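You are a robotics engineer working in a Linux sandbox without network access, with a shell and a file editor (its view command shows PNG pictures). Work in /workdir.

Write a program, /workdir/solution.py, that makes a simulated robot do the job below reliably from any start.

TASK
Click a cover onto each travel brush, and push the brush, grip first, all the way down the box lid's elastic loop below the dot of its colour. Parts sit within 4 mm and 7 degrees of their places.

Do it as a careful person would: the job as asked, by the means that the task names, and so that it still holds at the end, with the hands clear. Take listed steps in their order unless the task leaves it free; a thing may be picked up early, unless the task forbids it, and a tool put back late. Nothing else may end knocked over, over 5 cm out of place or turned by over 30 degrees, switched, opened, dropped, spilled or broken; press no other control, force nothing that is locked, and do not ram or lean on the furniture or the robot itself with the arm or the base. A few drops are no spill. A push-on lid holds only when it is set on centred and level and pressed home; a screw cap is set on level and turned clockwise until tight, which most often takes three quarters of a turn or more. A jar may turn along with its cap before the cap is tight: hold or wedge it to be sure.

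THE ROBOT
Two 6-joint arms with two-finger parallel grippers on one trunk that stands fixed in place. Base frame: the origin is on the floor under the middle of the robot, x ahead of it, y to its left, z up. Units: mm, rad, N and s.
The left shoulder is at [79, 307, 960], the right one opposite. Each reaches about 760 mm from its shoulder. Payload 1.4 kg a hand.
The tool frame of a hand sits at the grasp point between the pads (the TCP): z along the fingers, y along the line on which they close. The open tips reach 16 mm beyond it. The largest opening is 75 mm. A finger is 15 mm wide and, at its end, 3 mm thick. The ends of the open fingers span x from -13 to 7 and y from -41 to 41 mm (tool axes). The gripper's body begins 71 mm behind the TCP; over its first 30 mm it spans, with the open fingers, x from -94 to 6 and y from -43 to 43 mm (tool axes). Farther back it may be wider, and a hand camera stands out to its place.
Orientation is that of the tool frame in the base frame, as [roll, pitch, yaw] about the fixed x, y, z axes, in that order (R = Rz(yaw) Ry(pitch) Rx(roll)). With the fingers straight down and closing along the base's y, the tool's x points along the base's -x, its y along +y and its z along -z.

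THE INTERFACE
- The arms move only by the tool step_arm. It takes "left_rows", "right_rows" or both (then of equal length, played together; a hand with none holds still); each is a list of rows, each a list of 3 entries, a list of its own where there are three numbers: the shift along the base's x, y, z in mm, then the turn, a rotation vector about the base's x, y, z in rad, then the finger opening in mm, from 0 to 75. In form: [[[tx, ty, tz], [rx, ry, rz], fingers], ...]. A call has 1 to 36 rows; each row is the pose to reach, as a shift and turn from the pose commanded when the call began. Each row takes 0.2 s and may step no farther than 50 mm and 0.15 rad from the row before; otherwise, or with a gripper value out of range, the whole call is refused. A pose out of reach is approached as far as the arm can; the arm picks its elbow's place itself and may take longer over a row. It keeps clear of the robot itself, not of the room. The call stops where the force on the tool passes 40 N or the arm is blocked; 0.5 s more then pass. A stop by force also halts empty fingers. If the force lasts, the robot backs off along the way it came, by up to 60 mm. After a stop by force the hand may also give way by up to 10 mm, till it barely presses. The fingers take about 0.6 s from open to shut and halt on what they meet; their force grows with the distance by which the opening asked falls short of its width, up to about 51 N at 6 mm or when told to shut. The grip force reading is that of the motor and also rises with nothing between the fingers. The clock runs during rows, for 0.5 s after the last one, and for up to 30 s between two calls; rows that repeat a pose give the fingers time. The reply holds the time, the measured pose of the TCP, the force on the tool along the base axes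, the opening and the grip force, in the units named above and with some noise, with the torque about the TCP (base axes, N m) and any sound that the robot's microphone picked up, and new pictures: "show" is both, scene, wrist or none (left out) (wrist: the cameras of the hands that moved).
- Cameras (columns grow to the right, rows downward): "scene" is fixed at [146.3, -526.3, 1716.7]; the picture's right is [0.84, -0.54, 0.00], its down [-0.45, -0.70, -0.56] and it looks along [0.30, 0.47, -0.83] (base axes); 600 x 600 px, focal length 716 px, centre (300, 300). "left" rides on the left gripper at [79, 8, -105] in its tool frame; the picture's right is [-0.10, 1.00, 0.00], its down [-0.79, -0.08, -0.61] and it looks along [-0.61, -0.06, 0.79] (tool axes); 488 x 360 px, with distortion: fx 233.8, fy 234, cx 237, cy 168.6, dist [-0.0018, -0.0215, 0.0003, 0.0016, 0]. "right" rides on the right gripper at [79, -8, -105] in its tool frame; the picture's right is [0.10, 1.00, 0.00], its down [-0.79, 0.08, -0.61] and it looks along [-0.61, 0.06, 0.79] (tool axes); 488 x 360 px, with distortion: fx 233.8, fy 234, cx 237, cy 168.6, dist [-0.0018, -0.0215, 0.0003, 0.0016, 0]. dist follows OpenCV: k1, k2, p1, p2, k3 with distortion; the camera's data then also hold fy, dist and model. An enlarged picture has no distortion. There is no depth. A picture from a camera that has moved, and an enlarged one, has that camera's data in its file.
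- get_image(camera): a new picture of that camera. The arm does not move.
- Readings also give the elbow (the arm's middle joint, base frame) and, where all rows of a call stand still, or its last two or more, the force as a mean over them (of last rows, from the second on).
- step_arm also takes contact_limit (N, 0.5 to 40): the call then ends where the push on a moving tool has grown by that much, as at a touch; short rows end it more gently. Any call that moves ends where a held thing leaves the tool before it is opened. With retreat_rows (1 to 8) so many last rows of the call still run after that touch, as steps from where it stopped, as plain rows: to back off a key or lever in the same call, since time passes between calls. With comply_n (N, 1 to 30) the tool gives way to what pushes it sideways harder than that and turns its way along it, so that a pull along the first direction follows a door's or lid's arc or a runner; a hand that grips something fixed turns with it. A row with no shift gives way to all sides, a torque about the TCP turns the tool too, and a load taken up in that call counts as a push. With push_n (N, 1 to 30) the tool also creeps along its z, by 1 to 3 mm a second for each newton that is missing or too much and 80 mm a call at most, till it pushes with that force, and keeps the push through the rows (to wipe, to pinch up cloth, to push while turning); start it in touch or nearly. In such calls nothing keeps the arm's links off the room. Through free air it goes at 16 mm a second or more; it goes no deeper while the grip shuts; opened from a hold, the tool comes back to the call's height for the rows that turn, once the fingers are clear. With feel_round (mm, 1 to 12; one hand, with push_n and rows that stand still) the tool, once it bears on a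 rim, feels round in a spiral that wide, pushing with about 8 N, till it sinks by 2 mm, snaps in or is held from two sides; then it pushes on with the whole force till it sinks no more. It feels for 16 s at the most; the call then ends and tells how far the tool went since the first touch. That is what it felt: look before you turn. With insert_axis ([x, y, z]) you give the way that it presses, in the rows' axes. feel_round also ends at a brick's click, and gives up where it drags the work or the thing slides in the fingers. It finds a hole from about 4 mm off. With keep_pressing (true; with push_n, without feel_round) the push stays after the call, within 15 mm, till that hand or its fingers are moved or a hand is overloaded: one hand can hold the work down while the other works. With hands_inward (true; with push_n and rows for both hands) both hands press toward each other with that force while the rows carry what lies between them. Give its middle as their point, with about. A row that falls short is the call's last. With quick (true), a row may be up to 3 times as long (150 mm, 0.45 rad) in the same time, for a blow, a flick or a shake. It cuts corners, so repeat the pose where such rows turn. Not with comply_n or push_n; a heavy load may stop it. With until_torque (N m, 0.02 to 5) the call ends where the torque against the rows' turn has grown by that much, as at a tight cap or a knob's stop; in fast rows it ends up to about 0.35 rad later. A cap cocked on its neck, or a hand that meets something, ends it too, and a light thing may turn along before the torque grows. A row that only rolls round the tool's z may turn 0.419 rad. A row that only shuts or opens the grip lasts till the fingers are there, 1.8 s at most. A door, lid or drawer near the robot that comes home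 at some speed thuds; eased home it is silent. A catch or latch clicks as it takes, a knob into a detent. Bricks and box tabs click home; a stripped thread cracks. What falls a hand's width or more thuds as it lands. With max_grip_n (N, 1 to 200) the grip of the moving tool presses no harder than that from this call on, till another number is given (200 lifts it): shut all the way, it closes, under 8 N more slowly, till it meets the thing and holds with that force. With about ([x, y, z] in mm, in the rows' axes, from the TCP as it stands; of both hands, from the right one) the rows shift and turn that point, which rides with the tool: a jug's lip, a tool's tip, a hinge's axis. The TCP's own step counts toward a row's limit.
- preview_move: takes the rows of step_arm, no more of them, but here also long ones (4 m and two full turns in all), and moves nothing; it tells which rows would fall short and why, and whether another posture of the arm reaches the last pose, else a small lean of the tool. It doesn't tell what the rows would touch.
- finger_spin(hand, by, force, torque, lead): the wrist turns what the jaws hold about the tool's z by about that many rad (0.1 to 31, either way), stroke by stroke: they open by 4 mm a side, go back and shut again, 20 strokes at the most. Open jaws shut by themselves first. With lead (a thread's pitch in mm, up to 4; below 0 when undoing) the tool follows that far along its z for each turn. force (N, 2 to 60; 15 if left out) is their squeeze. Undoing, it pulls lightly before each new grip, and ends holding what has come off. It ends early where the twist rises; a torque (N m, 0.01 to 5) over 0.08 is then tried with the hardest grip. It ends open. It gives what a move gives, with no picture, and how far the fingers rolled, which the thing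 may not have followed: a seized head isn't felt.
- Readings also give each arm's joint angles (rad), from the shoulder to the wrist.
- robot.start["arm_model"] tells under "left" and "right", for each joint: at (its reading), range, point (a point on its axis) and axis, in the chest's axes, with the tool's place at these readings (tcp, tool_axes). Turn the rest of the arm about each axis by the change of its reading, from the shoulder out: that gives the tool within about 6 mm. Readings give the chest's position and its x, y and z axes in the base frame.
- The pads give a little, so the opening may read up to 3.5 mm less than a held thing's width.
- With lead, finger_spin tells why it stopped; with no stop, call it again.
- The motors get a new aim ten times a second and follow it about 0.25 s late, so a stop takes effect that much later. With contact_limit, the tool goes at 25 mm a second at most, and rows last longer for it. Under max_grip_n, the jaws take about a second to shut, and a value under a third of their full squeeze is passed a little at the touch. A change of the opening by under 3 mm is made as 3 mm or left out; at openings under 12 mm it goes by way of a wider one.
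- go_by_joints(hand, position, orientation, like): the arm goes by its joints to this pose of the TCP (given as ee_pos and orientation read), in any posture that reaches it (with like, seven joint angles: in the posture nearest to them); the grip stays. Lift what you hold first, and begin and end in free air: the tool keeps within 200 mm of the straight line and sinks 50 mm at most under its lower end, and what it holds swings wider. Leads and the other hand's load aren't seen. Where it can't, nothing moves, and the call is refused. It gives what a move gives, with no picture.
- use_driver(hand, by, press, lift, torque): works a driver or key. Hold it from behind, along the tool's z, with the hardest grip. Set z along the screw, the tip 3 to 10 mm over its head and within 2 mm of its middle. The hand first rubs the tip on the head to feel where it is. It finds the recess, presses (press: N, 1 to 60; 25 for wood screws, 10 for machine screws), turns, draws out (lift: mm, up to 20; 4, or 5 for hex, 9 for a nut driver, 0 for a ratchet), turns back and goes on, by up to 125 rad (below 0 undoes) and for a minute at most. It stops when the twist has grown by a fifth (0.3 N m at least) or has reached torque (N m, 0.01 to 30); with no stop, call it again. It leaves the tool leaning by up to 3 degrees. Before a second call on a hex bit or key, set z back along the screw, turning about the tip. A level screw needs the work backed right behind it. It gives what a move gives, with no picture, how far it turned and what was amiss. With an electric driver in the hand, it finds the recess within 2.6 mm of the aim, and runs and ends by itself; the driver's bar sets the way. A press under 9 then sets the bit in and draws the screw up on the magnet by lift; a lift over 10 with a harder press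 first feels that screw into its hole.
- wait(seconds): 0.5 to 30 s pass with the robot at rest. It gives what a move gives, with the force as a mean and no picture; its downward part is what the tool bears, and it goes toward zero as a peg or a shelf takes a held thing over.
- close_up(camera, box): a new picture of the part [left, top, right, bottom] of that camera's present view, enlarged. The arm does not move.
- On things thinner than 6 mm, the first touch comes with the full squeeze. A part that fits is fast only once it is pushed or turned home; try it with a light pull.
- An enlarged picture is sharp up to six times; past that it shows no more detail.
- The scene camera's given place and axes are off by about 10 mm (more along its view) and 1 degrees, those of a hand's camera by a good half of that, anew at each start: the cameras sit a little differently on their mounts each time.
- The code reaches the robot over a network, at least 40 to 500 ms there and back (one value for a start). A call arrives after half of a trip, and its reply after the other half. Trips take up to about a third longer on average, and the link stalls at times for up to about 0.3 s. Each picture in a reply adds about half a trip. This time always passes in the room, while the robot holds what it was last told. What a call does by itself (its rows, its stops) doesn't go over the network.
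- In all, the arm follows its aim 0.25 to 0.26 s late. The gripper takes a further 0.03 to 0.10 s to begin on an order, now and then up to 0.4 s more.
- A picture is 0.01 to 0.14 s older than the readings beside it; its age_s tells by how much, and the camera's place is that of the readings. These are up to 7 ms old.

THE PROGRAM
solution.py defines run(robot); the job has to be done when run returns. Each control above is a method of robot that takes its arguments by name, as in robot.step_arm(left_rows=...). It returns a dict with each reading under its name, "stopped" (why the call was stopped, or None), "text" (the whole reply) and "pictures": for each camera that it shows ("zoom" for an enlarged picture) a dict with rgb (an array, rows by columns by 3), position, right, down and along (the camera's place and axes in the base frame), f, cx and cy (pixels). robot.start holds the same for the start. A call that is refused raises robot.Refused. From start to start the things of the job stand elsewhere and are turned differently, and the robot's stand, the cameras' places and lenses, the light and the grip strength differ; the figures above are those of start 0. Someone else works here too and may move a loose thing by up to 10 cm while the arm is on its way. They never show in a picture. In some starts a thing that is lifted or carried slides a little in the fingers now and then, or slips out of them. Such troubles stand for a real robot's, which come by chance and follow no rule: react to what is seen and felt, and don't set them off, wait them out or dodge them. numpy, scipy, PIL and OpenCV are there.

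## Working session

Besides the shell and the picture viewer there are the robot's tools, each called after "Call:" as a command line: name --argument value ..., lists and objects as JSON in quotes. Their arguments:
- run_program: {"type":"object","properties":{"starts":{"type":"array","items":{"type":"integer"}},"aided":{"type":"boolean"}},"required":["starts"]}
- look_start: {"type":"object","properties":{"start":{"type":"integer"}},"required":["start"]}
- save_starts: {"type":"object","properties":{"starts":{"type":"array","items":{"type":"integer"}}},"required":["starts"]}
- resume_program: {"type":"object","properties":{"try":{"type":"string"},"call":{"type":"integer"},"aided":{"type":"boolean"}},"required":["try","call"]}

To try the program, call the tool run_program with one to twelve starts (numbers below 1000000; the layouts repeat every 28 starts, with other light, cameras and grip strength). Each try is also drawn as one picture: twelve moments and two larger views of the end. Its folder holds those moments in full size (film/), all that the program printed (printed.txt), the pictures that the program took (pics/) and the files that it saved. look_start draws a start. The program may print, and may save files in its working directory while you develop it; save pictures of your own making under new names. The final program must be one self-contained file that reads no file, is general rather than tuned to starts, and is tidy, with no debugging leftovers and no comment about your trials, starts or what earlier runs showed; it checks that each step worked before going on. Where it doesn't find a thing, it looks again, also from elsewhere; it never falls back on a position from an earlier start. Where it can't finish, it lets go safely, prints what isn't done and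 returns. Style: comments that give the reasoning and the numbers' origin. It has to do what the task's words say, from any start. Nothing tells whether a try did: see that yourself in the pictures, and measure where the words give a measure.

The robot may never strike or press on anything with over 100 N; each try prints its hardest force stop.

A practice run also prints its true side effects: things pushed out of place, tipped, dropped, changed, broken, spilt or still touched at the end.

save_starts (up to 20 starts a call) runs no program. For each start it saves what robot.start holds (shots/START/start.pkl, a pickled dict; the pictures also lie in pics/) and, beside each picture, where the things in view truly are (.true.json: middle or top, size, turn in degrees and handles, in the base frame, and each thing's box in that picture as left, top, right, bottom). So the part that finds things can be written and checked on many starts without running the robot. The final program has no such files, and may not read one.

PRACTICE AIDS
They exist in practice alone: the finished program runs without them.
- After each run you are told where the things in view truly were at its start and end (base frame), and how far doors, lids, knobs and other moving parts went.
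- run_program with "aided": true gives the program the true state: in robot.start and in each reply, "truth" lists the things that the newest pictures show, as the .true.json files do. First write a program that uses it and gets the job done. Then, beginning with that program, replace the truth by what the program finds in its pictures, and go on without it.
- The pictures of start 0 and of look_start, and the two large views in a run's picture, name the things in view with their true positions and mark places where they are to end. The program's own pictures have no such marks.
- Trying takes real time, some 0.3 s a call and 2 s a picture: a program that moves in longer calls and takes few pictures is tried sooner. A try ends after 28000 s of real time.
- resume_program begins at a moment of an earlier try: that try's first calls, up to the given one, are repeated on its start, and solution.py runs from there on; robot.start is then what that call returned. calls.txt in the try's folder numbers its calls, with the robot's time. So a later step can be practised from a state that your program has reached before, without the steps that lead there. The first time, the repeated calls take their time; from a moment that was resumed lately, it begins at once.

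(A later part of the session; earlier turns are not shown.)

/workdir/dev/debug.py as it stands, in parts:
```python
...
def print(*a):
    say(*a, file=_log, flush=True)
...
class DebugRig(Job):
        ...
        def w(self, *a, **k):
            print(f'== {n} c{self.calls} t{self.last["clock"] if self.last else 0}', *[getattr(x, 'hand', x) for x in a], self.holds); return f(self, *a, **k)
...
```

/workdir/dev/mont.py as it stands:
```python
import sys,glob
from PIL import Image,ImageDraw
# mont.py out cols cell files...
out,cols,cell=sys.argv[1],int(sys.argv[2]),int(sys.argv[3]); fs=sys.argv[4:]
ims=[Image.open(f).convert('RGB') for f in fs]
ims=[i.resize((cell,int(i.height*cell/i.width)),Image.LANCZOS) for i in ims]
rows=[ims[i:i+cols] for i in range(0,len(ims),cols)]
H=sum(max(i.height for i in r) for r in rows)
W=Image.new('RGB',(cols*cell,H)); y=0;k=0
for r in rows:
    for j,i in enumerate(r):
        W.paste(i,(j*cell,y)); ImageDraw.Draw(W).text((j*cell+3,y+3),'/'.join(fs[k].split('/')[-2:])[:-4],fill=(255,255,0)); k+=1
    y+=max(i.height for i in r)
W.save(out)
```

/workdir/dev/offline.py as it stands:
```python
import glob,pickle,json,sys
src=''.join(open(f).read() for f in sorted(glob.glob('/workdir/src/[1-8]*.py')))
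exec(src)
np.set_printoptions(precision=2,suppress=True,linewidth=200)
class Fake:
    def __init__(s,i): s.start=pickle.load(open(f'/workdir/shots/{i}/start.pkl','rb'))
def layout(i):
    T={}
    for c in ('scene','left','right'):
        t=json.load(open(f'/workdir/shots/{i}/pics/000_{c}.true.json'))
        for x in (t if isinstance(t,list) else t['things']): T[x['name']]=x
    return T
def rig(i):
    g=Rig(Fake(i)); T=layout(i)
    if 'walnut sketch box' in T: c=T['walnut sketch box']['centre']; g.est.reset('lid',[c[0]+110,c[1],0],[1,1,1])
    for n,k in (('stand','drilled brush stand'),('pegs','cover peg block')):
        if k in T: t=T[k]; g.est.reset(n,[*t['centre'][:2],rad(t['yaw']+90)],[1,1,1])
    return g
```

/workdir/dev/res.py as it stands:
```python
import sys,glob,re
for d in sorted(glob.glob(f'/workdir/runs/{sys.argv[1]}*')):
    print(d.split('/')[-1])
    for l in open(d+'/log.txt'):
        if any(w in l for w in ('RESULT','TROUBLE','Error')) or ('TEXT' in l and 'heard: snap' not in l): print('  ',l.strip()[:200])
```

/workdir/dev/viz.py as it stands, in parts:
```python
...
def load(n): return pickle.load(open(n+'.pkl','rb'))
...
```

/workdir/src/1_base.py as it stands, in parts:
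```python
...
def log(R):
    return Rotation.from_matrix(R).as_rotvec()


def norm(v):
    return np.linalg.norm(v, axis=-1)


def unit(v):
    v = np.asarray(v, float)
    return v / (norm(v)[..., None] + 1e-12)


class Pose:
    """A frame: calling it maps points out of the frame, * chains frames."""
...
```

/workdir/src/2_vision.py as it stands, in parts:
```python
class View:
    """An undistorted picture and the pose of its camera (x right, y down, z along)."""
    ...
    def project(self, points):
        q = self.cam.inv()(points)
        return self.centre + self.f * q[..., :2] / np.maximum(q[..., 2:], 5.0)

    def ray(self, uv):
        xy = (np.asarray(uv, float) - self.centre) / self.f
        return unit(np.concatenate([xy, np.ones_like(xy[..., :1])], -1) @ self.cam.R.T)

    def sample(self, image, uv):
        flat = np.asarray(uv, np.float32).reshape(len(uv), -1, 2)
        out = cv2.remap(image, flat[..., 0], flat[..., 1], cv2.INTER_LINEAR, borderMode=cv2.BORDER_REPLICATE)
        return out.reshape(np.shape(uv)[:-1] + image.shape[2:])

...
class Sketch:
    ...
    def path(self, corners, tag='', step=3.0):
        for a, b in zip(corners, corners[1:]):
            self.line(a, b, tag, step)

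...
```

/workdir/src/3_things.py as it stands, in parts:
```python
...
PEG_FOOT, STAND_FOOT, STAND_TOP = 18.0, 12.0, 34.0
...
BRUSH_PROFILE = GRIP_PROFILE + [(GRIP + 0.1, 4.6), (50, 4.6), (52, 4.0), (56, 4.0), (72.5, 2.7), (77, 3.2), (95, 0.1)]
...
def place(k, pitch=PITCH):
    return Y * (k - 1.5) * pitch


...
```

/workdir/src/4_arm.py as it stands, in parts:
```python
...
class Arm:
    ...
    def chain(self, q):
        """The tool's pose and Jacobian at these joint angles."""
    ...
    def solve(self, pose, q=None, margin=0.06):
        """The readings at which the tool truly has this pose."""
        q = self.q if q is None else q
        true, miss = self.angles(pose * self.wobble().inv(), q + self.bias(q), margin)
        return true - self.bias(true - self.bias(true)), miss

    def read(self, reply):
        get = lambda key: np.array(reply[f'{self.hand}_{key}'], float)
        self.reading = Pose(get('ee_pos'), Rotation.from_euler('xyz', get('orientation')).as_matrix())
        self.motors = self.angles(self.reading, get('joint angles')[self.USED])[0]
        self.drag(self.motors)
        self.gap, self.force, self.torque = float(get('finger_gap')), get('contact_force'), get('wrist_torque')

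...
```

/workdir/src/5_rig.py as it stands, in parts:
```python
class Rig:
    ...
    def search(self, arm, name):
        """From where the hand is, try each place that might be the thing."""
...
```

```bash
cd /workdir; python3 dev/res.py 016
```

```text
016_start10
   TROUBLE the cover did not go over the brush 56
016_start11
   TEXT 34 right hand out of reach, approached as far as the arm can: row 2 (row 2: the arm would meet the robot's body; short by 6.0 mm and 0.0 rad)
   TEXT 36 right hand out of reach, approached as far as the arm can: row 1 (row 1: the arm would meet the robot's body; short by 10.0 mm and 0.0 rad)
   TEXT 37 right hand out of reach, approached as far as the arm can: row 1 (row 1: the arm would meet the robot's body; short by 9.0 mm and 0.017 rad)
   TEXT 38 right hand out of reach, approached as far as the arm can: row 1 (row 1: the arm would meet the robot's body; short by 9.0 mm and 0.017 rad)
   TEXT 39 right hand out of reach, approached as far as the arm can: row 1 (row 1: the arm would meet the robot's body; short by 8.0 mm and 0.017 rad)
   TEXT 40 right hand out of reach, approached as far as the arm can: row 1 (row 1: the arm would meet the robot's body; short by 8.0 mm and 0.017 rad)
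   TEXT 41 right hand out of reach, approached as far as the arm can: row 1 (row 1: the arm would meet the robot's body; short by 8.0 mm and 0.017 rad)
   TEXT 42 right hand out of reach, approached as far as the arm can: row 1 (row 1: the arm would meet the robot's body; short by 6.0 mm and 0.017 rad)
   TEXT 43 right hand out of reach, approached as far as the arm can: row 1 (row 1: the arm would meet the robot's body; short by 14.0 mm and 0.035 rad)
   TEXT 44 right hand out of reach, approached as far as the arm can: row 1 (row 1: the arm would meet the robot's body; short by 26.0 mm and 0.087 rad)
   TROUBLE the grip missed 45
   TEXT 50 right hand out of reach, approached as far as the arm can: row 33 (row 33: joint 4 at its end (1 is at the shoulder); short by 10.0 mm and 0.035 rad)
   TEXT 51 right hand out of reach, approached as far as the arm can: row 1 (row 1: joint 4 at its end (1 is at the shoulder); short by 5.0 mm and 0.017 rad)
016_start2
   TEXT 25 right hand out of reach, approached as far as the arm can: row 5 (row 5: the arm would meet the robot's body; short by 4.0 mm and 0.0 rad)
   TROUBLE the pegs is not where it was 27
   TROUBLE the pegs is not where it was 39
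   TROUBLE the pegs is not where it was 51
   TROUBLE the pegs is not where it was 63
016_start26
   c154 RESULT 2 [11.99  0.28 -5.26] [-0.57  1.08]
   TROUBLE the brush was not seen 172
016_start27
   c124 RESULT 2 [ 5.27  0.44 -5.7 ] [-0.6   1.63]
   c233 RESULT 0 [ 4.1   0.24 -8.53] [-0.62  2.06]
   c346 RESULT 3 [ 5.5   0.46 -5.9 ] [-0.19  1.44]
   c453 RESULT 1 [ 3.71  0.68 -7.5 ] [-0.63  1.63]
016_start5
   c125 RESULT 2 [ 7.05  1.12 -6.35] [-1.86  1.74]
   c232 RESULT 0 [ 7.03  1.17 -6.9 ] [-1.61  2.04]
   c318 RESULT 3 [ 7.48  0.83 -7.15] [-0.75  1.48]
   c414 RESULT 1 [ 7.29  0.92 -6.78] [-1.2   1.56]
016_start6
   c153 RESULT 2 [ 7.38  1.09 -7.16] [-1.21  1.25]
   c282 RESULT 0 [ 7.55  0.57 -7.56] [-0.9   1.06]
   c395 RESULT 3 [ 7.25  0.9  -7.1 ] [-1.21  1.63]
   c499 RESULT 1 [ 7.89  0.16 -7.92] [-1.09  0.98]
016_start7
   c123 RESULT 2 [ 7.6   0.12 -8.05] [-0.16  2.07]
   c217 RESULT 0 [ 7.78  0.6  -8.52] [-0.3   1.78]
   c309 RESULT 3 [ 7.09  0.47 -6.88] [0.14 2.21]
   c410 RESULT 1 [ 8.51  0.73 -9.89] [-0.52  2.21]
```

```bash
cd /workdir && tail -n +18 runs/016_start10/log.txt | cut -c1-170 | grep -v '^    left\|^    right' | head -40; echo; sed -n '15,34p' runs/016_start2/log.txt | cut -c1-170; echo; grep -n -B14 TROUBLE runs/016_start26/log.txt | cut -c1-170; ls runs/016_start10/*.jpg | tail -9;  ls runs/016_start26/*.jpg | tail -8; ls runs/016_start2/*.jpg | head -20
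```

```text
   [011 c21] lid score 0.85 n 259 at [451.07  62.65 779.02] sd [0.3  0.23 0.42]
      miss [ 0.4  -1.58 -2.15] [ 0.3  -0.23  0.12]
== fetch_cover c22 t26.3 {'stand': ['brush', 'brush', 'brush', 'brush'], 'pegs': ['cover', 'cover', 'cover', 'cover']}
   [012 c24] pegs score 0.93 n 303 at [ 408.16 -157.16  738.19] sd [0.3  0.09 0.17]
      miss [-1.53  0.09 -3.62] [ 0.03  0.31 -0.14]
   [013 c26] pegs score 0.92 n 310 at [ 410.6  -157.5   740.29] sd [0.26 0.09 0.12]
      miss [-0.    0.23  0.67] [-0.08 -0.13 -0.4 ]
   [014 c27] cover score 0.85 n 128 at [404.   -97.33 757.18] sd [0.5  0.21 0.15] moved [-0.1  -0.04 -0.22  0.04 -0.19 -0.  ]
   [015 c35] cover score 0.75 n 82 at [401.42 -98.47 863.23] sd [0.66 0.29 0.28] moved [ 0.36 -0.04 -0.48 -0.04  0.09 -0.  ]
   c35 seat [ 0.42 -0.08  5.24] 60.1
== set_cover c35 t51.9 right {'stand': ['brush', 'brush', 'brush', 'brush'], 'pegs': ['cover', 'cover', 'cover', None]}
   [016 c37] stand score 0.79 n 193 at [399.1  297.87 739.02] sd [0.67 1.4  0.88]
      miss [-4.28  0.07 -0.77] [ 0.44  0.38 -0.54]
   [017 c38] cover score 0.73 n 82 at [346.74 181.49 868.52] sd [0.35 0.53 0.25] moved [ 0.18  0.04 -0.01 -0.03  0.09  0.  ]
   c38 seat [-0.08 -0.08  5.16] 60.2
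   [018 c40] cover score 0.74 n 82 at [387.27 258.77 853.74] sd [0.36 0.56 0.26] moved [-0.56  0.04 -0.2  -0.16  0.39  0.  ]
   c40 seat [ 0.36 -0.2   4.77] 60.6
   [019 c41] brush score 0.51 n 51 at [398.69 274.33 750.47] sd [0.73 1.26 0.69] moved [-0.15  0.01 -1.12  0.08  0.01  0.  ]
   c55 down 100 [1.22 2.39 5.56] [-3.9 -6.4 -1.1]
TROUBLE the cover did not go over the brush 56
    table [739.59] +- [1.51]
    slope [0.61] +- [0.01]
    lid [452.1   58.76   0.01] +- [4.46 4.78 0.01]
    stand [403.01 293.97  -0.21] +- [6.93 4.56 0.01]
    pegs [ 411.3  -158.98    0.1 ] +- [2.15 4.34 0.01]

   [010 c19] lid score 0.86 n 259 at [405.11  14.72 785.5 ] sd [0.6  0.23 0.68]
      miss [-50.92   6.3    0.68] [0.33 0.17 3.02]
== read_dots c19 t26.6 {'stand': ['brush', 'brush', 'brush', 'brush'], 'pegs': ['cover', 'cover', 'cover', 'cover']}
   [011 c21] lid score 0.85 n 255 at [414.56   3.31 782.9 ] sd [0.35 0.22 0.46]
      miss [ 4.12 -8.1  -0.57] [-0.16 -0.39  0.11]
== fetch_cover c22 t32.1 {'stand': ['brush', 'brush', 'brush', 'brush'], 'pegs': ['cover', 'cover', 'cover', 'cover']}
   [012 c24] pegs score 0.83 n 300 at [ 305.13 -205.84  739.98] sd [0.33 0.1  0.23]
      miss [ 1.48 -0.24 -4.1 ] [-0.19  0.06 -0.09]
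   TEXT 25 right hand out of reach, approached as far as the arm can: row 5 (row 5: the arm would meet the robot's body; short by 4.0 mm and 0.0 rad)
   [013 c26] pegs score 0.35 n 302 at [ 305.27 -207.63  739.88] sd [1.38 0.22 0.23]
   [014 c27] pegs score 0.37 n 302 at [ 305.35 -207.06  773.83] sd [0.51 0.17 0.89]
TROUBLE the pegs is not where it was 27
== find c31 t42.9 pegs {'stand': ['brush', 'brush', 'brush', 'brush'], 'pegs': ['cover', 'cover', 'cover', 'cover']}
   wood [[304.0, -208.0, 0.0], [680.0, 208.0, -0.84], [812.0, 548.0, -0.52], [744.0, 248.0, -0.84]]
   [019 c34] pegs score 0.90 n 334 at [ 306.87 -206.53  741.24] sd [0.23 0.19 0.72]
      miss [2.38 2.1  0.48] [-0.23  0.53  1.21]
== fetch_cover c34 t52.6 {'stand': ['brush', 'brush', 'brush', 'brush'], 'pegs': ['cover', 'cover', 'cover', 'cover']}
   [020 c36] pegs score 0.85 n 300 at [ 307.84 -205.01  739.52] sd [0.33 0.1  0.24]
      miss [-0.63  0.31 -1.04] [-0.04 -0.09 -0.24]
   [021 c38] pegs score 0.33 n 302 at [ 307.35 -206.03  740.4 ] sd [1.49 0.23 0.23]

104-      miss [-0.94 -0.31 -1.09] [-0.11  0.08  0.13]
105-   [045 c158] pegs score 0.91 n 265 at [ 463.03 -217.93  740.37] sd [0.37 0.12 0.17]
106-      miss [ 0.16 -0.27 -0.13] [-0.11 -0.    0.03]
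107-   [046 c159] cover score 0.86 n 128 at [ 456.42 -198.8   757.99] sd [0.46 0.19 0.16] moved [-0.26 -0.05 -0.23  0.03 -0.4  -0.  ]
108-   [047 c166] cover score 0.78 n 81 at [ 459.05 -198.3   868.41] sd [0.68 0.27 0.28] moved [-0.91  0.07 -0.51  0.14  0.71 -0.  ]
109-   c166 seat [1.08 0.22 4.15] 60.7
110-== set_cover c166 t297.2 right {'stand': ['brush', 'brush', 'brush', None], 'pegs': ['cover', 'cover', None, None]}
111-   [048 c168] stand score 0.68 n 126 at [489.02 244.68 740.55] sd [2.02 2.75 1.67]
112-      miss [-0.71 -0.15 -0.26] [-0.08  0.49  0.01]
113-   [049 c169] cover score 0.77 n 80 at [423.91 144.61 874.02] sd [0.46 0.57 0.27] moved [ 0.04 -0.06 -0.02  0.05  0.06 -0.  ]
114-   c169 seat [0.61 0.21 3.94] 60.8
115-   [050 c171] cover score 0.75 n 80 at [480.43 213.44 861.65] sd [0.46 0.58 0.27] moved [-0.04 -0.05  0.06  0.04  0.09 -0.  ]
116-   c171 seat [0.57 0.2  3.86] 60.9
117-   [051 c172] brush score 0.18 n 26 at [487.64 226.57 753.31] sd [0.95 1.18 1.79] moved [-0.05  3.68  1.01  0.01  0.   -0.  ]
118:TROUBLE the brush was not seen 172
runs/016_start10/014_cover.jpg
runs/016_start10/015_cover.jpg
runs/016_start10/016_stand.jpg
runs/016_start10/017_cover.jpg
runs/016_start10/018_cover.jpg
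runs/016_start10/019_brush.jpg
runs/016_start10/020_trouble.jpg
runs/016_start10/021_L.jpg
runs/016_start10/022_R.jpg
runs/016_start26/047_cover.jpg
runs/016_start26/048_stand.jpg
runs/016_start26/049_cover.jpg
runs/016_start26/050_cover.jpg
runs/016_start26/051_brush.jpg
runs/016_start26/052_trouble.jpg
runs/016_start26/053_L.jpg
runs/016_start26/054_R.jpg
runs/016_start2/001_fingers.jpg
runs/016_start2/002_fingers.jpg
runs/016_start2/003_fingers.jpg
runs/016_start2/004_fingers.jpg
runs/016_start2/005_wood.jpg
runs/016_start2/006_stand.jpg
runs/016_start2/007_wood.jpg
runs/016_start2/008_pegs.jpg
runs/016_start2/009_wood.jpg
runs/016_start2/010_lid.jpg
runs/016_start2/011_lid.jpg
runs/016_start2/012_pegs.jpg
runs/016_start2/013_pegs.jpg
runs/016_start2/014_pegs.jpg
runs/016_start2/015_trouble.jpg
runs/016_start2/016_L.jpg
runs/016_start2/017_R.jpg
runs/016_start2/018_wood.jpg
runs/016_start2/019_pegs.jpg
runs/016_start2/020_pegs.jpg
```

```bash
cd /workdir && python3 dev/mont.py /tmp/m.png 3 520 runs/016_start2/012_pegs.jpg runs/016_start2/013_pegs.jpg runs/016_start2/015_trouble.jpg runs/016_start26/048_stand.jpg runs/016_start26/051_brush.jpg runs/016_start26/054_R.jpg runs/016_start10/016_stand.jpg runs/016_start10/019_brush.jpg runs/016_start10/020_trouble.jpg
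python3 - <<'E'
import pickle,numpy as np
np.set_printoptions(precision=1,suppress=True,linewidth=200)
h,s,st=pickle.load(open('/workdir/runs/016_start10/hist.pkl','rb'))
for x in h:
    if 39<x[0]<58: q,c,F,T,gap=x[3]; print(x[0],1000*q,1000*(c-q),F,T)
print(np.array(st['arm_model']['right']['range']))
E
```

```text
42 [1045.3  905.8 1108.8   74.5 1579.1   29.5] [  8.9 -44.3  74.    5.2 -22.2  11.5] [-6.1 -9.1 -1.4] [ 0.1 -0.1 -0. ]
43 [1043.6  902.8 1105.9   81.5 1580.4   29.2] [ -2.3  34.5 -26.2  19.3 -14.7   9.4] [-3.8 -7.1 -1.3] [ 0.1 -0.1  0. ]
44 [1039.3  905.1 1085.9   91.2 1580.5   28.7] [ -3.6  15.8 -11.6  15.5  -8.2   4.9] [-3.4 -5.8 -1.7] [ 0.  -0.1  0. ]
45 [1040.   905.  1085.7   91.4 1575.5   27. ] [ -7.1   7.4 -27.3  18.8   0.1   4. ] [2.  3.1 0.9] [-0.1  0.  -0.1]
46 [1042.2  902.6 1094.7   85.7 1574.2   29.2] [ -4.6   5.6  10.6 -19.7 -19.8   0.6] [0.9 2.  0.3] [-0.1 -0.1 -0.1]
47 [1041.3  902.7 1098.3   80.9 1566.7   27.7] [ -1.4   3.4  11.6 -22.  -16.5   1.2] [0.7 2.2 0.6] [-0.1  0.  -0. ]
48 [1042.6  903.4 1095.2   84.5 1575.7   28.3] [ -1.4   1.6   6.8 -32.3 -28.4   0.2] [-2.4 -4.  -1.8] [ 0.1 -0.   0.1]
49 [1041.8  902.8 1097.4   80.9 1572.6   26.4] [ -0.1   1.6 -28.5  22.1  21.4   1.9] [-2.4 -4.1 -0.8] [0.  0.1 0. ]
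50 [1042.9  902.7 1097.1   81.2 1573.5   27. ] [ -0.9   1.4 -33.   12.5  10.  -14. ] [-2.7 -4.3 -1.7] [0. 0. 0.]
51 [1041.9  903.6 1088.3   84.4 1572.9   21.9] [  0.2   0.3 -29.9  17.1   5.3 -10.4] [-2.9 -4.7 -1.5] [ 0.1  0.  -0. ]
52 [1042.3  903.7 1086.1   85.4 1571.9   23.5] [ -0.1   0.2 -33.5  18.8   3.7 -13.5] [-0.9 -2.5 -2. ] [ 0.1 -0.1  0.1]
53 [1046.2  922.  1133.2   26.7 1580.6   35.5] [ -3.9 -18.2 -62.5  81.1  -6.3   3.5] [0.7 0.1 2.9] [-0.1  0.1  0.1]
54 [1044.5  920.8 1132.    25.2 1578.7   32.4] [  4.   34.1  14.5 -23.1  20.2  10.6] [-3.2 -6.5 -0.4] [ 0.1 -0.  -0. ]
55 [1044.1  921.5 1107.9   41.7 1578.8   30.9] [  1.8  16.3  -8.2   8.1   9.5 -13.2] [-3.9 -6.4 -1.1] [ 0.1 -0.   0. ]
56 [1043.5  892.2 1056.   132.  1577.3   26.2] [  1.   37.2  36.4 -75.    5.8 -12.5] [-0.5 -0.4 -3.1] [ 0.1 -0.   0. ]
[[-2.6  3. ]
 [-1.5  2.1]
 [ 0.   0. ]
 [ 0.   3.1]
 [-1.5  1.5]
 [ 0.   3.1]
 [-2.1  2.1]]
```

View /tmp/m.png

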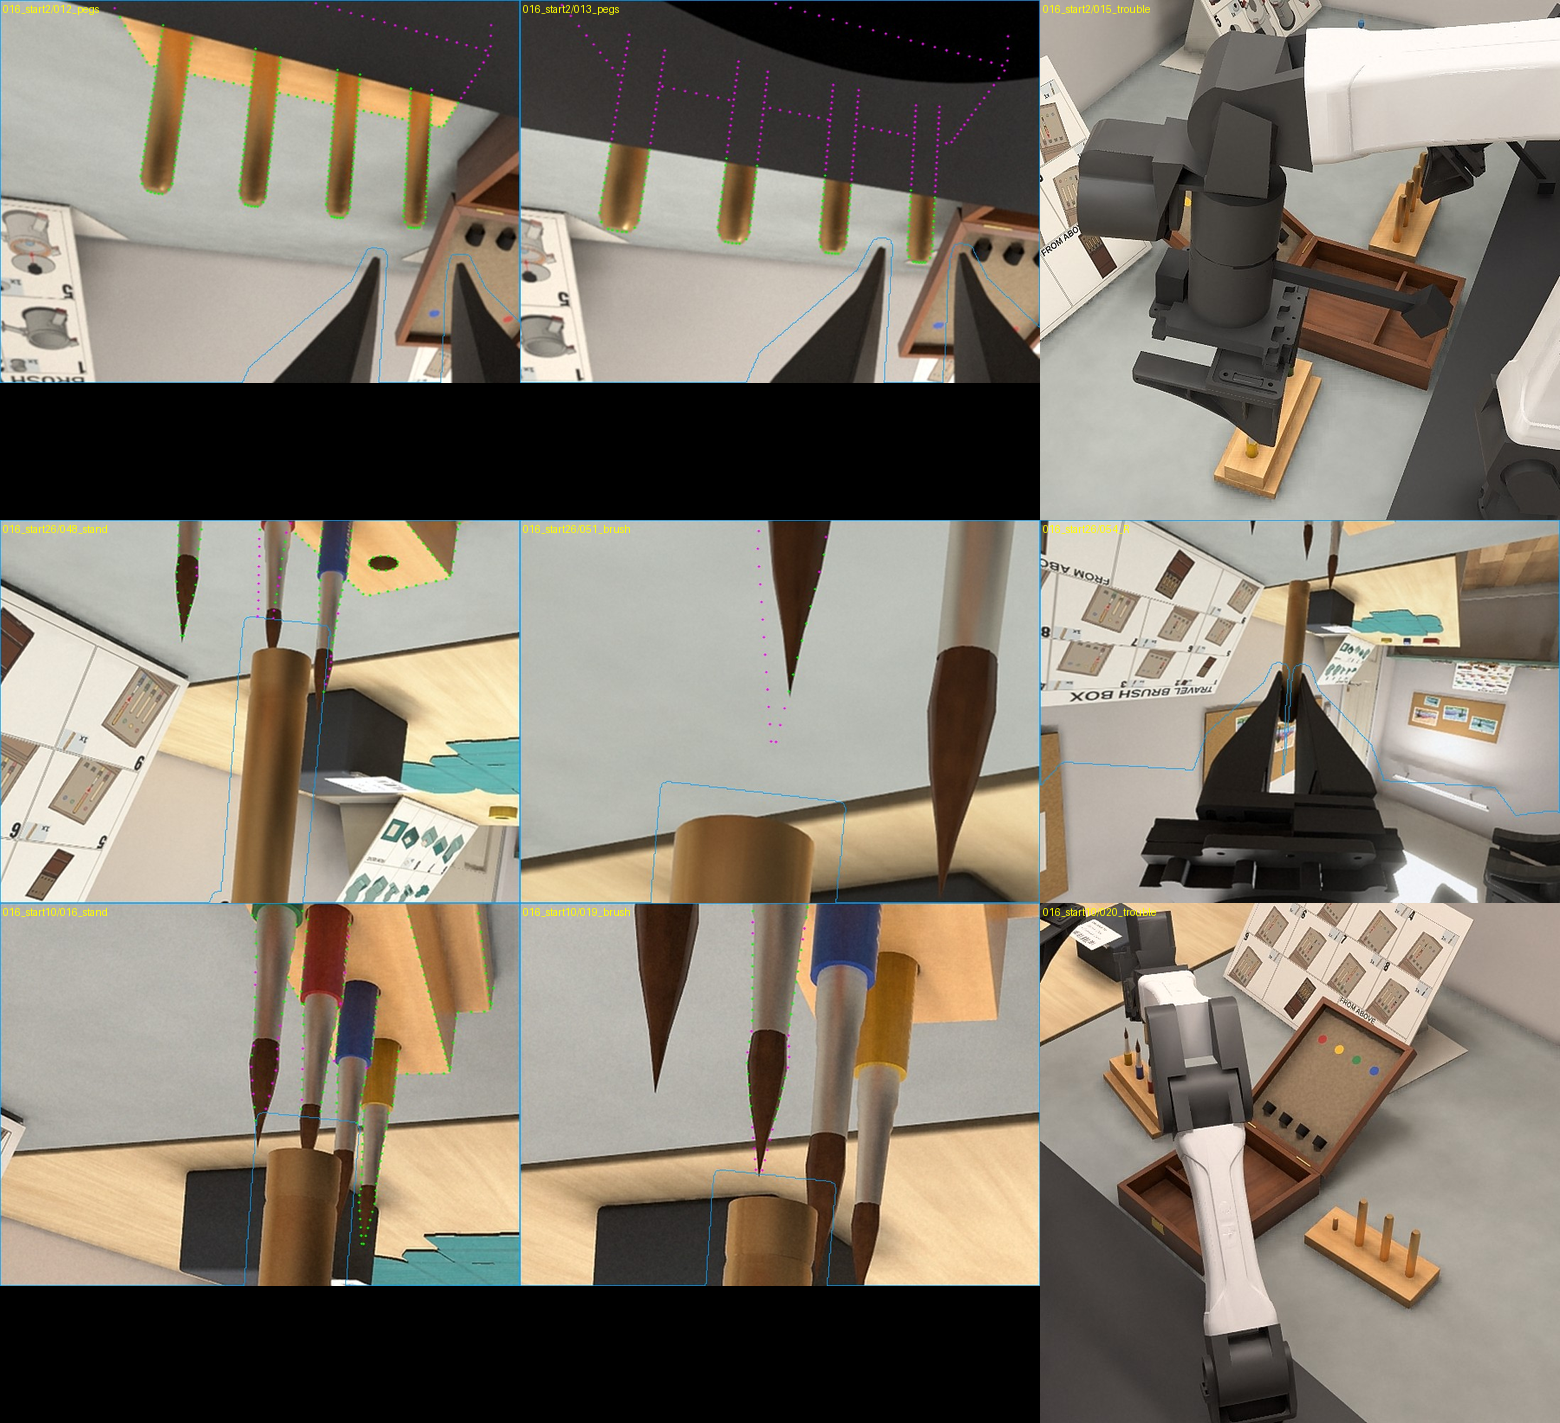

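```bash
cd /workdir && cat > dev/odd.py <<'E'
import sys,glob,re,numpy as np
for d in sorted(glob.glob(f'/workdir/runs/{sys.argv[1]}*')):
    print(d.split('/')[-1]); step=''
    for l in open(d+'/log.txt'):
        if l.startswith('=='): step=' '.join(l.split()[1:3])
        m=re.search(r'\] (cover|covered) score (\S+).*moved \[(.*)\]',l)
        if m:
            v=np.array(m[3].split(),float)
            if abs(v[:3]).max()>(5.5 if 'hand' in step else 3.2) or abs(v[3:]).max()>2.5: print('   ',step,l.split(']')[0].strip(),m[1],m[2],v)
        m=re.search(r'miss \[(.*?)\] \[(.*?)\]',l)
        if m and 'find' not in step:
            v=np.array(m[1].split(),float)
            if abs(v).max()>7: print('   ',step,'miss',v)
E
python3 dev/odd.py 016; for s in 0 5 6 7 27; do python3 dev/play.py runs/016_start$s 2>/dev/null | tail -1; done; python3 - <<'E'
import pickle
s=pickle.load(open('/workdir/shots/2/start.pkl','rb')); print(s.keys()); print(s['text'][:1500])
E
```

```text
016_start10
016_start11
    read_dots c25 miss [ 2.62 -8.58 -2.1 ]
016_start2
    read_dots c19 miss [ 4.12 -8.1  -0.57]
016_start26
    read_dots c20 miss [  7.05 -17.61   1.49]
    fetch_cover c23 miss [-7.93 -1.81  0.2 ]
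    set_cover c39 miss [-0.49 12.06 -0.14]
    take_cover c64 [024 c81 covered 0.52 [-0.09 -0.07  2.63 -0.16 -4.54 -0.  ]
    push_in c126 [043 c154 covered 0.58 [ 0.06 -1.59  4.86  0.24 -0.02 -0.  ]
016_start27
    push_in c418 [111 c453 covered 0.64 [ 0.36 -1.28 -4.03  0.15  0.26  0.  ]
016_start5
    set_cover c35 miss [ 7.56 -8.49 -1.38]
    hand_over c81 [026 c85 covered 0.86 [ 1.36 -5.82 -1.31 -0.45 -0.28  0.  ]
016_start6
    take_cover c65 [023 c78 covered 0.53 [ 0.51  0.01  6.04 -0.14  0.37  0.  ]
016_start7
    read_dots c19 miss [-1.25 -8.54  1.16]
    set_cover c40 miss [12.66 -0.26  0.66]
016_start5 34 cost 64 half play mrad [ 3.26  1.19  0.02 -0.17  2.42  1.44] +- [0.24 0.35 0.4  0.5  0.49 0.67]
016_start6 36 cost 65 half play mrad [3.09 1.16 0.16 0.35 1.83 0.65] +- [0.22 0.39 0.41 0.35 0.42 0.68]
016_start7 34 cost 77 half play mrad [ 3.27  1.15  0.98 -0.91  1.48  0.44] +- [0.27 0.45 0.51 0.53 0.38 0.7 ]
016_start27 34 cost 42 half play mrad [3.35 1.15 0.06 0.19 2.19 0.71] +- [0.2  0.38 0.51 0.58 0.41 0.66]
dict_keys(['stopped', 'text', 'clock', 'left_ee_pos', 'left_orientation', 'left_contact_force', 'left_wrist_torque', 'left_finger_gap', 'left_gripper_force', 'left_joint angles', 'left_elbow', 'right_ee_pos', 'right_orientation', 'right_contact_force', 'right_wrist_torque', 'right_finger_gap', 'right_gripper_force', 'right_joint angles', 'right_elbow', 'chest position', 'chest axes', 'pictures', 'arm_model'])
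clock: 0.0
left_ee_pos: [303.5, 134.2, 1013.3]
left_orientation: [-3.112, 0.007, 3.124]
left_contact_force: [0.7, 0.1, 0.4]
left_wrist_torque: [-0.04, -0.03, -0.01]
left_finger_gap: 75.0
left_gripper_force: 0.1
left_joint angles: [0.515, 0.22, 0.0, 1.447, 1.454, 1.548, 0.497]
left_elbow: [128.2, 261.9, 1217.9]
right_ee_pos: [307.5, -126.7, 1006.4]
right_orientation: [3.136, 0.003, -3.124]
right_contact_force: [0.3, -1.5, -0.4]
right_wrist_torque: [0.03, 0.01, 0.02]
right_finger_gap: 75.0
right_gripper_force: 0.1
right_joint angles: [0.536, 0.262, 0.0, 1.424, 1.452, 1.567, 0.52]
right_elbow: [136.0, -255.1, 1214.9]
chest position: [-0.1, 0.1, 960.0]
chest axes: [[1.0, 0.0, 0.0], [0.0, 1.0, 0.0], [0.0, 0.0, 1.0]]
```

```bash
cd /workdir && python3 dev/mont.py /tmp/m.png 3 520 shots/2/pics/000_scene.png shots/11/pics/000_scene.png shots/17/pics/000_scene.png runs/016_start2/016_L.jpg runs/016_start2/017_R.jpg runs/016_start11/*trouble.jpg
```

```text
(no output)
```

View /tmp/m.png

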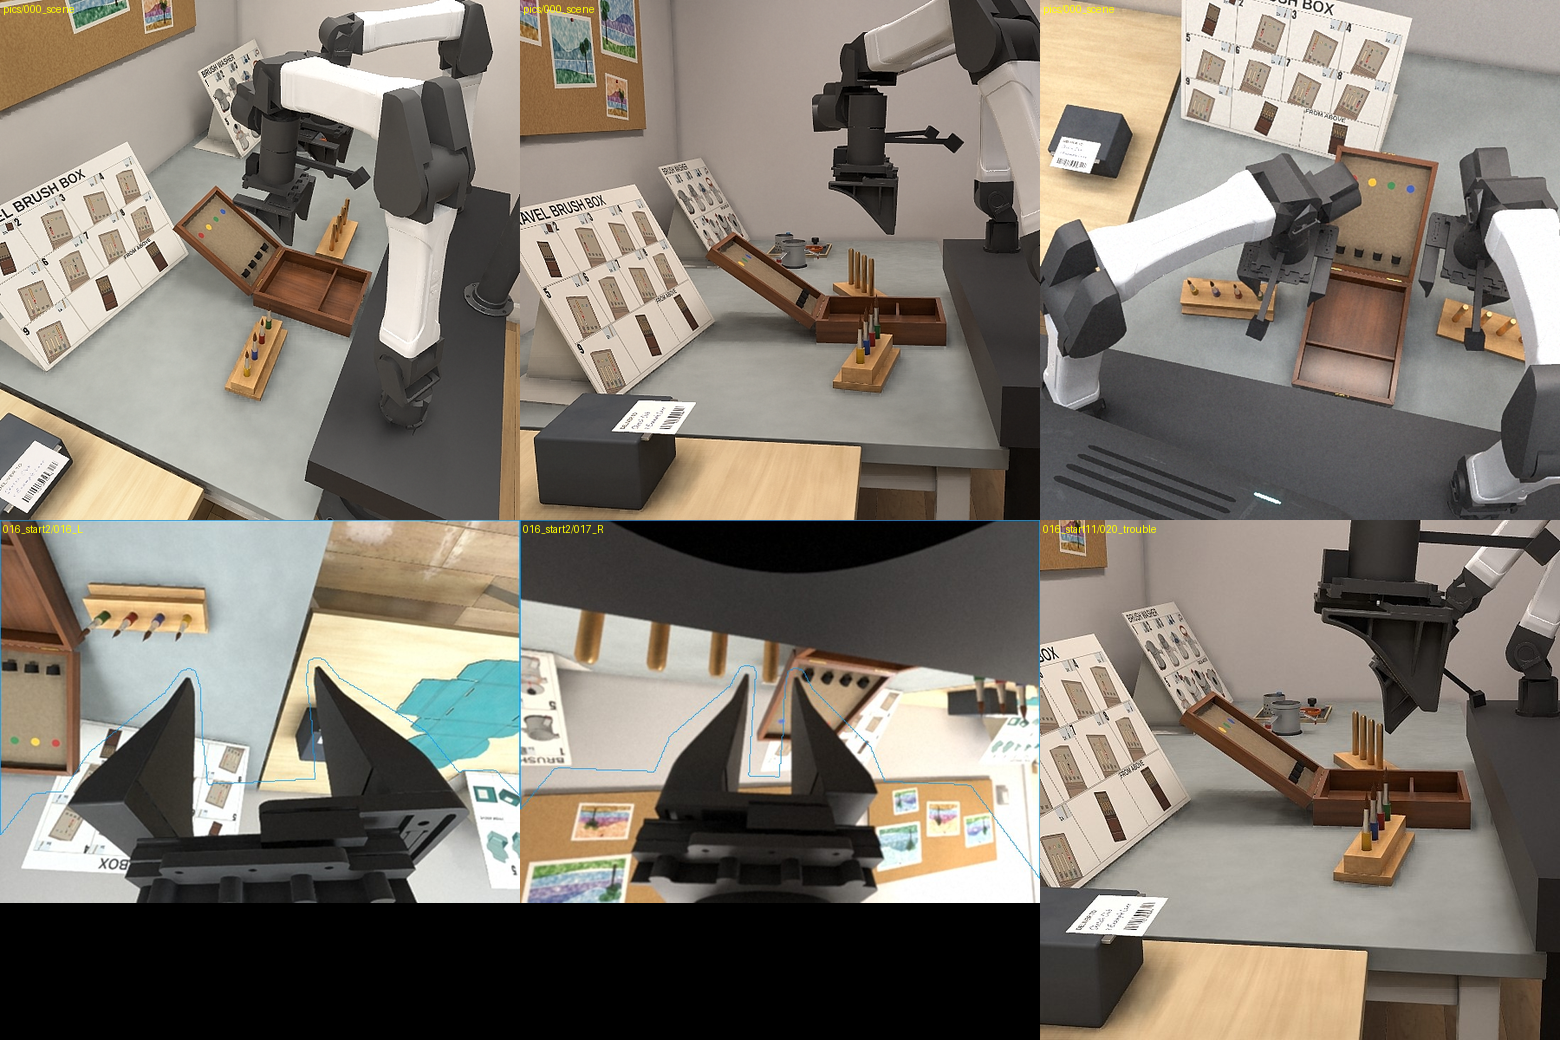

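```bash
cd /workdir && cat > /tmp/a.py <<'E'
exec(open('/workdir/dev/offline.py').read())
def load(f):
    vs,p,R,cov,sc=pickle.load(open(f,'rb')); d,cp,cR,free,q=vs[0]; v=View(d,Pose(cp,cR)); v.free=free; return v,Pose(p,R)
# rectified brushes
tiles=[]
for f in ('runs/016_start6/020_stand.pkl','runs/016_start7/021_stand.pkl','runs/016_start5/021_stand.pkl','runs/016_start27/020_stand.pkl'):
    import os
    c=[x for x in sorted(glob.glob(os.path.dirname(f)+'/*_stand.pkl'))]
    v,P=load(c[1])
    row=[]
    for k in range(4):
        foot=P(place(k)+STAND_FOOT*Z); side=unit(np.cross(Z,v.cam.p-foot))
        s,h=np.meshgrid(np.arange(-9,9,.125),np.arange(102,30,-.125))
        im=v.sample(v.rgb,v.project(foot+s[...,None]*side+h[...,None]*Z)).copy()
        for hh in range(40,101,10): im[int((102-hh)*8),:14]=(255,0,0)
        for hh in range(35,101,10): im[int((102-hh)*8),:7]=(255,0,0)
        for hh,r in BRUSH_PROFILE[2:]:
            for sg in (-1,1): cv2.circle(im,(int((9+sg*r)*8),int((102-hh)*8)),2,(0,255,0),-1)
        row.append(im)
    tiles.append(np.hstack(row))
cv2.imwrite('/tmp/m.png',np.vstack([np.hstack(tiles[:2]),np.hstack(tiles[2:])])[...,::-1])
# platform edge
def scene(i):
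    p=pickle.load(open(f'shots/{i}/start.pkl','rb'))['pictures']['scene']; return View(p,Pose(p['position'],np.c_[p['right'],p['down'],p['along']]))
def tri(obs):
    A=0;b=0
    for v,uv in obs:
        d=v.ray(np.array(uv,float)); M=np.eye(3)-np.outer(d,d); A=A+M; b=b+M@v.cam.p
    return np.linalg.solve(A,b)
k=600/520
print('left front corner',tri([(scene(2),(306*k,461*k)),(scene(11),((1003-520)*k,386*k))]))
v=scene(2)
for uv in ((306,461),(370,290),(440,185)):
    d=v.ray(np.array(uv)*k); print(v.cam.p+d*(893-v.cam.p[2])/d[2])
for f,pts in (('runs/016_start2/012_pegs.pkl',((135,0),(520,112))),('runs/016_start2/013_pegs.pkl',((0,128),(520,205)))):
    v,P=load(f); print(v.cam.p)
    for uv in pts:
        d=v.ray(np.array(uv)*v.size[0]/520); print([ (v.cam.p+d*(z-v.cam.p[2])/d[2]).round() for z in (870,880,893)])
E
python3 /tmp/a.py
```

```text
left front corner [164.39 448.95 871.34]
[168.54 457.22 893.  ]
[167.71 107.93 893.  ]
[  97.17 -334.14  893.  ]
[ 116.05 -197.67  899.52]
[array([ 154., -215.,  870.]), array([ 141., -209.,  880.]), array([ 124., -201.,  893.])]
[array([ 155., -174.,  870.]), array([ 142., -182.,  880.]), array([ 125., -192.,  893.])]
[ 142.88 -192.78  870.51]
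[array([ 144., -194.,  870.]), array([ 119., -177.,  880.]), array([  87., -156.,  893.])]
[array([ 144., -192.,  870.]), array([ 121., -208.,  880.]), array([  91., -228.,  893.])]
```

View /tmp/m.png

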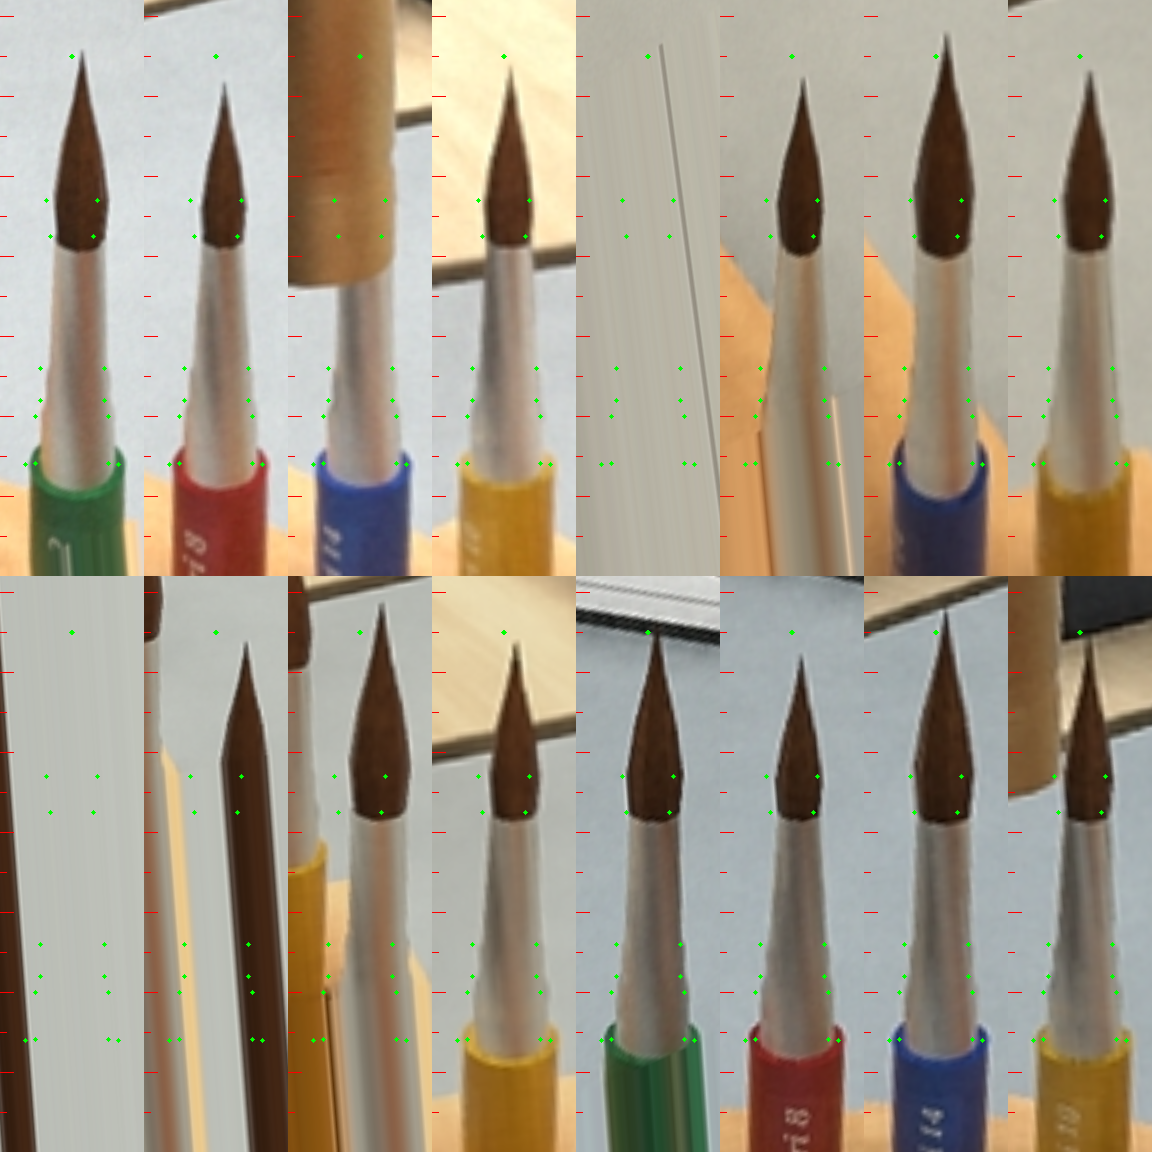

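```bash
cd /workdir && cat > dev/fric.py <<'E'
exec(open('/workdir/dev/offline.py').read())
np.set_printoptions(precision=1)
for run in sys.argv[1:]:
    hist,sights,start=pickle.load(open(run+'/hist.pkl','rb'))
    class F: pass
    F.start=start; g=Rig(F)
    for i,a in ((2,g.left),(3,g.right)):
        H=[h for h in hist]
        rows=[[] for j in range(6)]
        for n in range(1,len(H)-1):
            if H[n][1]!='step_arm': continue
            q,q0,c,c0=H[n][i][0],H[n-1][i][0],H[n+1][i][1],H[n][i][1]
            if abs(c-c0).max()<1e-6: continue
            pose,J=a.chain(q); lev=J[2]/500; r=norm((pose.p-a.points[0])[:2])/500
            for j in range(6):
                if 0.003<abs(q-q0)[j] and abs(q-q0).max()<0.25 and abs(H[n][i][2][2])<5: rows[j].append((np.sign(q-q0)[j],1000*(c-q)[j],lev[j],r,abs(q-q0)[j]))
        out=''
        for j in range(6):
            R=np.array(rows[j]); s,t,l,r,d=R.T
            x=l if j in(1,2,3) else r
            A=np.c_[s,s*(x-x.mean()),1+0*s,x-x.mean()]; w=np.ones(len(s))
            for _ in range(8):
                b=np.linalg.lstsq(A*w[:,None],t*w,rcond=None)[0]; e=t-A@b; w=1/np.sqrt(1+(e/3)**2)
            out+=f'\n     j{j+1} n{len(s):4d} x {x.mean():.2f}+-{x.std():.2f} band {b[0]:5.1f} slope {b[1]:6.1f} centre {b[2]:5.1f} slope {b[3]:6.1f} res50/90 {np.percentile(abs(e),[50,90])}'
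        print(run[5:],a.hand,out)
E
python3 dev/fric.py runs/016_start5 runs/016_start6 runs/016_start27
```

```text
016_start5 left 
     j1 n   6 x 0.61+-0.01 band  -1.4 slope -165.7 centre  -2.1 slope  165.6 res50/90 [1.7 8.1]
     j2 n  25 x -0.58+-0.01 band  20.3 slope  -24.7 centre  -7.4 slope   -5.1 res50/90 [ 1.8 11.9]
     j3 n  22 x -0.55+-0.01 band  17.5 slope   -5.8 centre  -1.7 slope  -40.5 res50/90 [1.3 5.3]
     j4 n  25 x -0.08+-0.03 band  18.8 slope -675.8 centre  -2.4 slope -689.9 res50/90 [2.9 4.4]
     j5 n   9 x 0.61+-0.03 band   4.1 slope 1095.8 centre -12.6 slope  890.3 res50/90 [ 1.9 22.4]
     j6 n   9 x 0.60+-0.03 band  30.4 slope -1382.2 centre  18.8 slope -1416.0 res50/90 [1.  2.7]
016_start5 right 
     j1 n  60 x 0.96+-0.20 band   6.9 slope    0.6 centre  -0.6 slope    0.8 res50/90 [1.3 3.7]
     j2 n  88 x -0.95+-0.21 band  26.2 slope  -24.3 centre  -2.3 slope   -1.7 res50/90 [2.2 7.4]
     j3 n 131 x -0.70+-0.08 band  19.4 slope   33.5 centre  -3.2 slope   39.7 res50/90 [ 4.  13.6]
     j4 n 132 x -0.23+-0.06 band  20.8 slope   -5.0 centre   0.1 slope   -0.5 res50/90 [ 3.7 11.4]
     j5 n  75 x 0.99+-0.21 band  17.2 slope   -2.4 centre  -1.7 slope   -0.5 res50/90 [ 2.7 10.4]
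     j6 n  58 x 0.99+-0.20 band  12.6 slope   -0.7 centre  -0.2 slope    3.1 res50/90 [1.5 4.6]
016_start6 left 
     j1 n  28 x 0.65+-0.04 band   5.0 slope   -6.3 centre  -0.4 slope  -23.6 res50/90 [2.7 6.2]
     j2 n  52 x -0.62+-0.05 band  22.0 slope  -11.7 centre  -5.4 slope   22.8 res50/90 [1.5 7.9]
     j3 n  46 x -0.54+-0.02 band  17.9 slope -138.9 centre  -0.6 slope   56.5 res50/90 [2.  6.5]
     j4 n  56 x -0.08+-0.00 band  22.0 slope -193.6 centre  -2.6 slope -500.2 res50/90 [2.1 5.5]
     j5 n  12 x 0.67+-0.04 band  13.3 slope  -83.4 centre   1.5 slope -151.7 res50/90 [ 5.2 15.1]
     j6 n  11 x 0.64+-0.05 band   9.7 slope   31.2 centre   0.1 slope   18.4 res50/90 [1.3 6.7]
016_start6 right 
     j1 n  67 x 0.94+-0.23 band   8.0 slope    1.5 centre  -0.4 slope    1.3 res50/90 [1.6 6.4]
     j2 n  99 x -0.95+-0.24 band  24.9 slope  -22.8 centre  -3.1 slope    4.5 res50/90 [ 3.3 13.2]
     j3 n 141 x -0.72+-0.08 band  19.3 slope    1.8 centre  -0.7 slope   -3.5 res50/90 [ 5.1 16.6]
     j4 n 154 x -0.24+-0.07 band  16.6 slope  -30.7 centre  -3.5 slope    8.0 res50/90 [ 4.5 18. ]
     j5 n  82 x 1.02+-0.23 band  14.4 slope   -2.2 centre  -0.8 slope    0.4 res50/90 [2.8 9.9]
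     j6 n  52 x 1.00+-0.21 band  10.8 slope    2.2 centre  -1.4 slope   -0.8 res50/90 [1.8 3.9]
016_start27 left 
     j1 n   8 x 0.89+-0.09 band   4.1 slope   -3.8 centre  -4.1 slope    3.8 res50/90 [0.7 1.8]
     j2 n  24 x -0.92+-0.11 band  33.2 slope  -12.6 centre  -5.9 slope   -6.3 res50/90 [ 1.9 39.2]
     j3 n  30 x -0.66+-0.02 band -37.0 slope -2483.5 centre -58.0 slope -2556.7 res50/90 [3.4 9.4]
     j4 n  36 x -0.17+-0.04 band  18.9 slope   -5.5 centre   2.8 slope  -20.1 res50/90 [ 4.7 21.5]
     j5 n  15 x 0.93+-0.15 band  18.7 slope  -61.7 centre  -0.5 slope  -58.1 res50/90 [1.7 6.3]
     j6 n   7 x 0.80+-0.12 band  12.0 slope    4.4 centre  -1.6 slope   -3.0 res50/90 [1.4 3.7]
016_start27 right 
     j1 n  49 x 1.13+-0.24 band   9.0 slope   -1.6 centre   0.0 slope    1.4 res50/90 [0.9 3.8]
     j2 n  88 x -1.08+-0.21 band  29.3 slope  -24.9 centre  -5.9 slope   -1.0 res50/90 [1.8 5.7]
     j3 n 125 x -0.78+-0.07 band  18.8 slope    9.5 centre  -1.4 slope    9.9 res50/90 [ 3.6 10. ]
     j4 n 147 x -0.32+-0.05 band  17.5 slope   -9.2 centre  -1.4 slope    5.9 res50/90 [ 4.5 17.2]
     j5 n  82 x 1.17+-0.22 band  15.6 slope    0.0 centre   0.7 slope   -2.4 res50/90 [2.4 6.9]
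     j6 n  43 x 1.08+-0.26 band  13.6 slope   -2.1 centre   0.0 slope    1.0 res50/90 [1.9 4.4]
```

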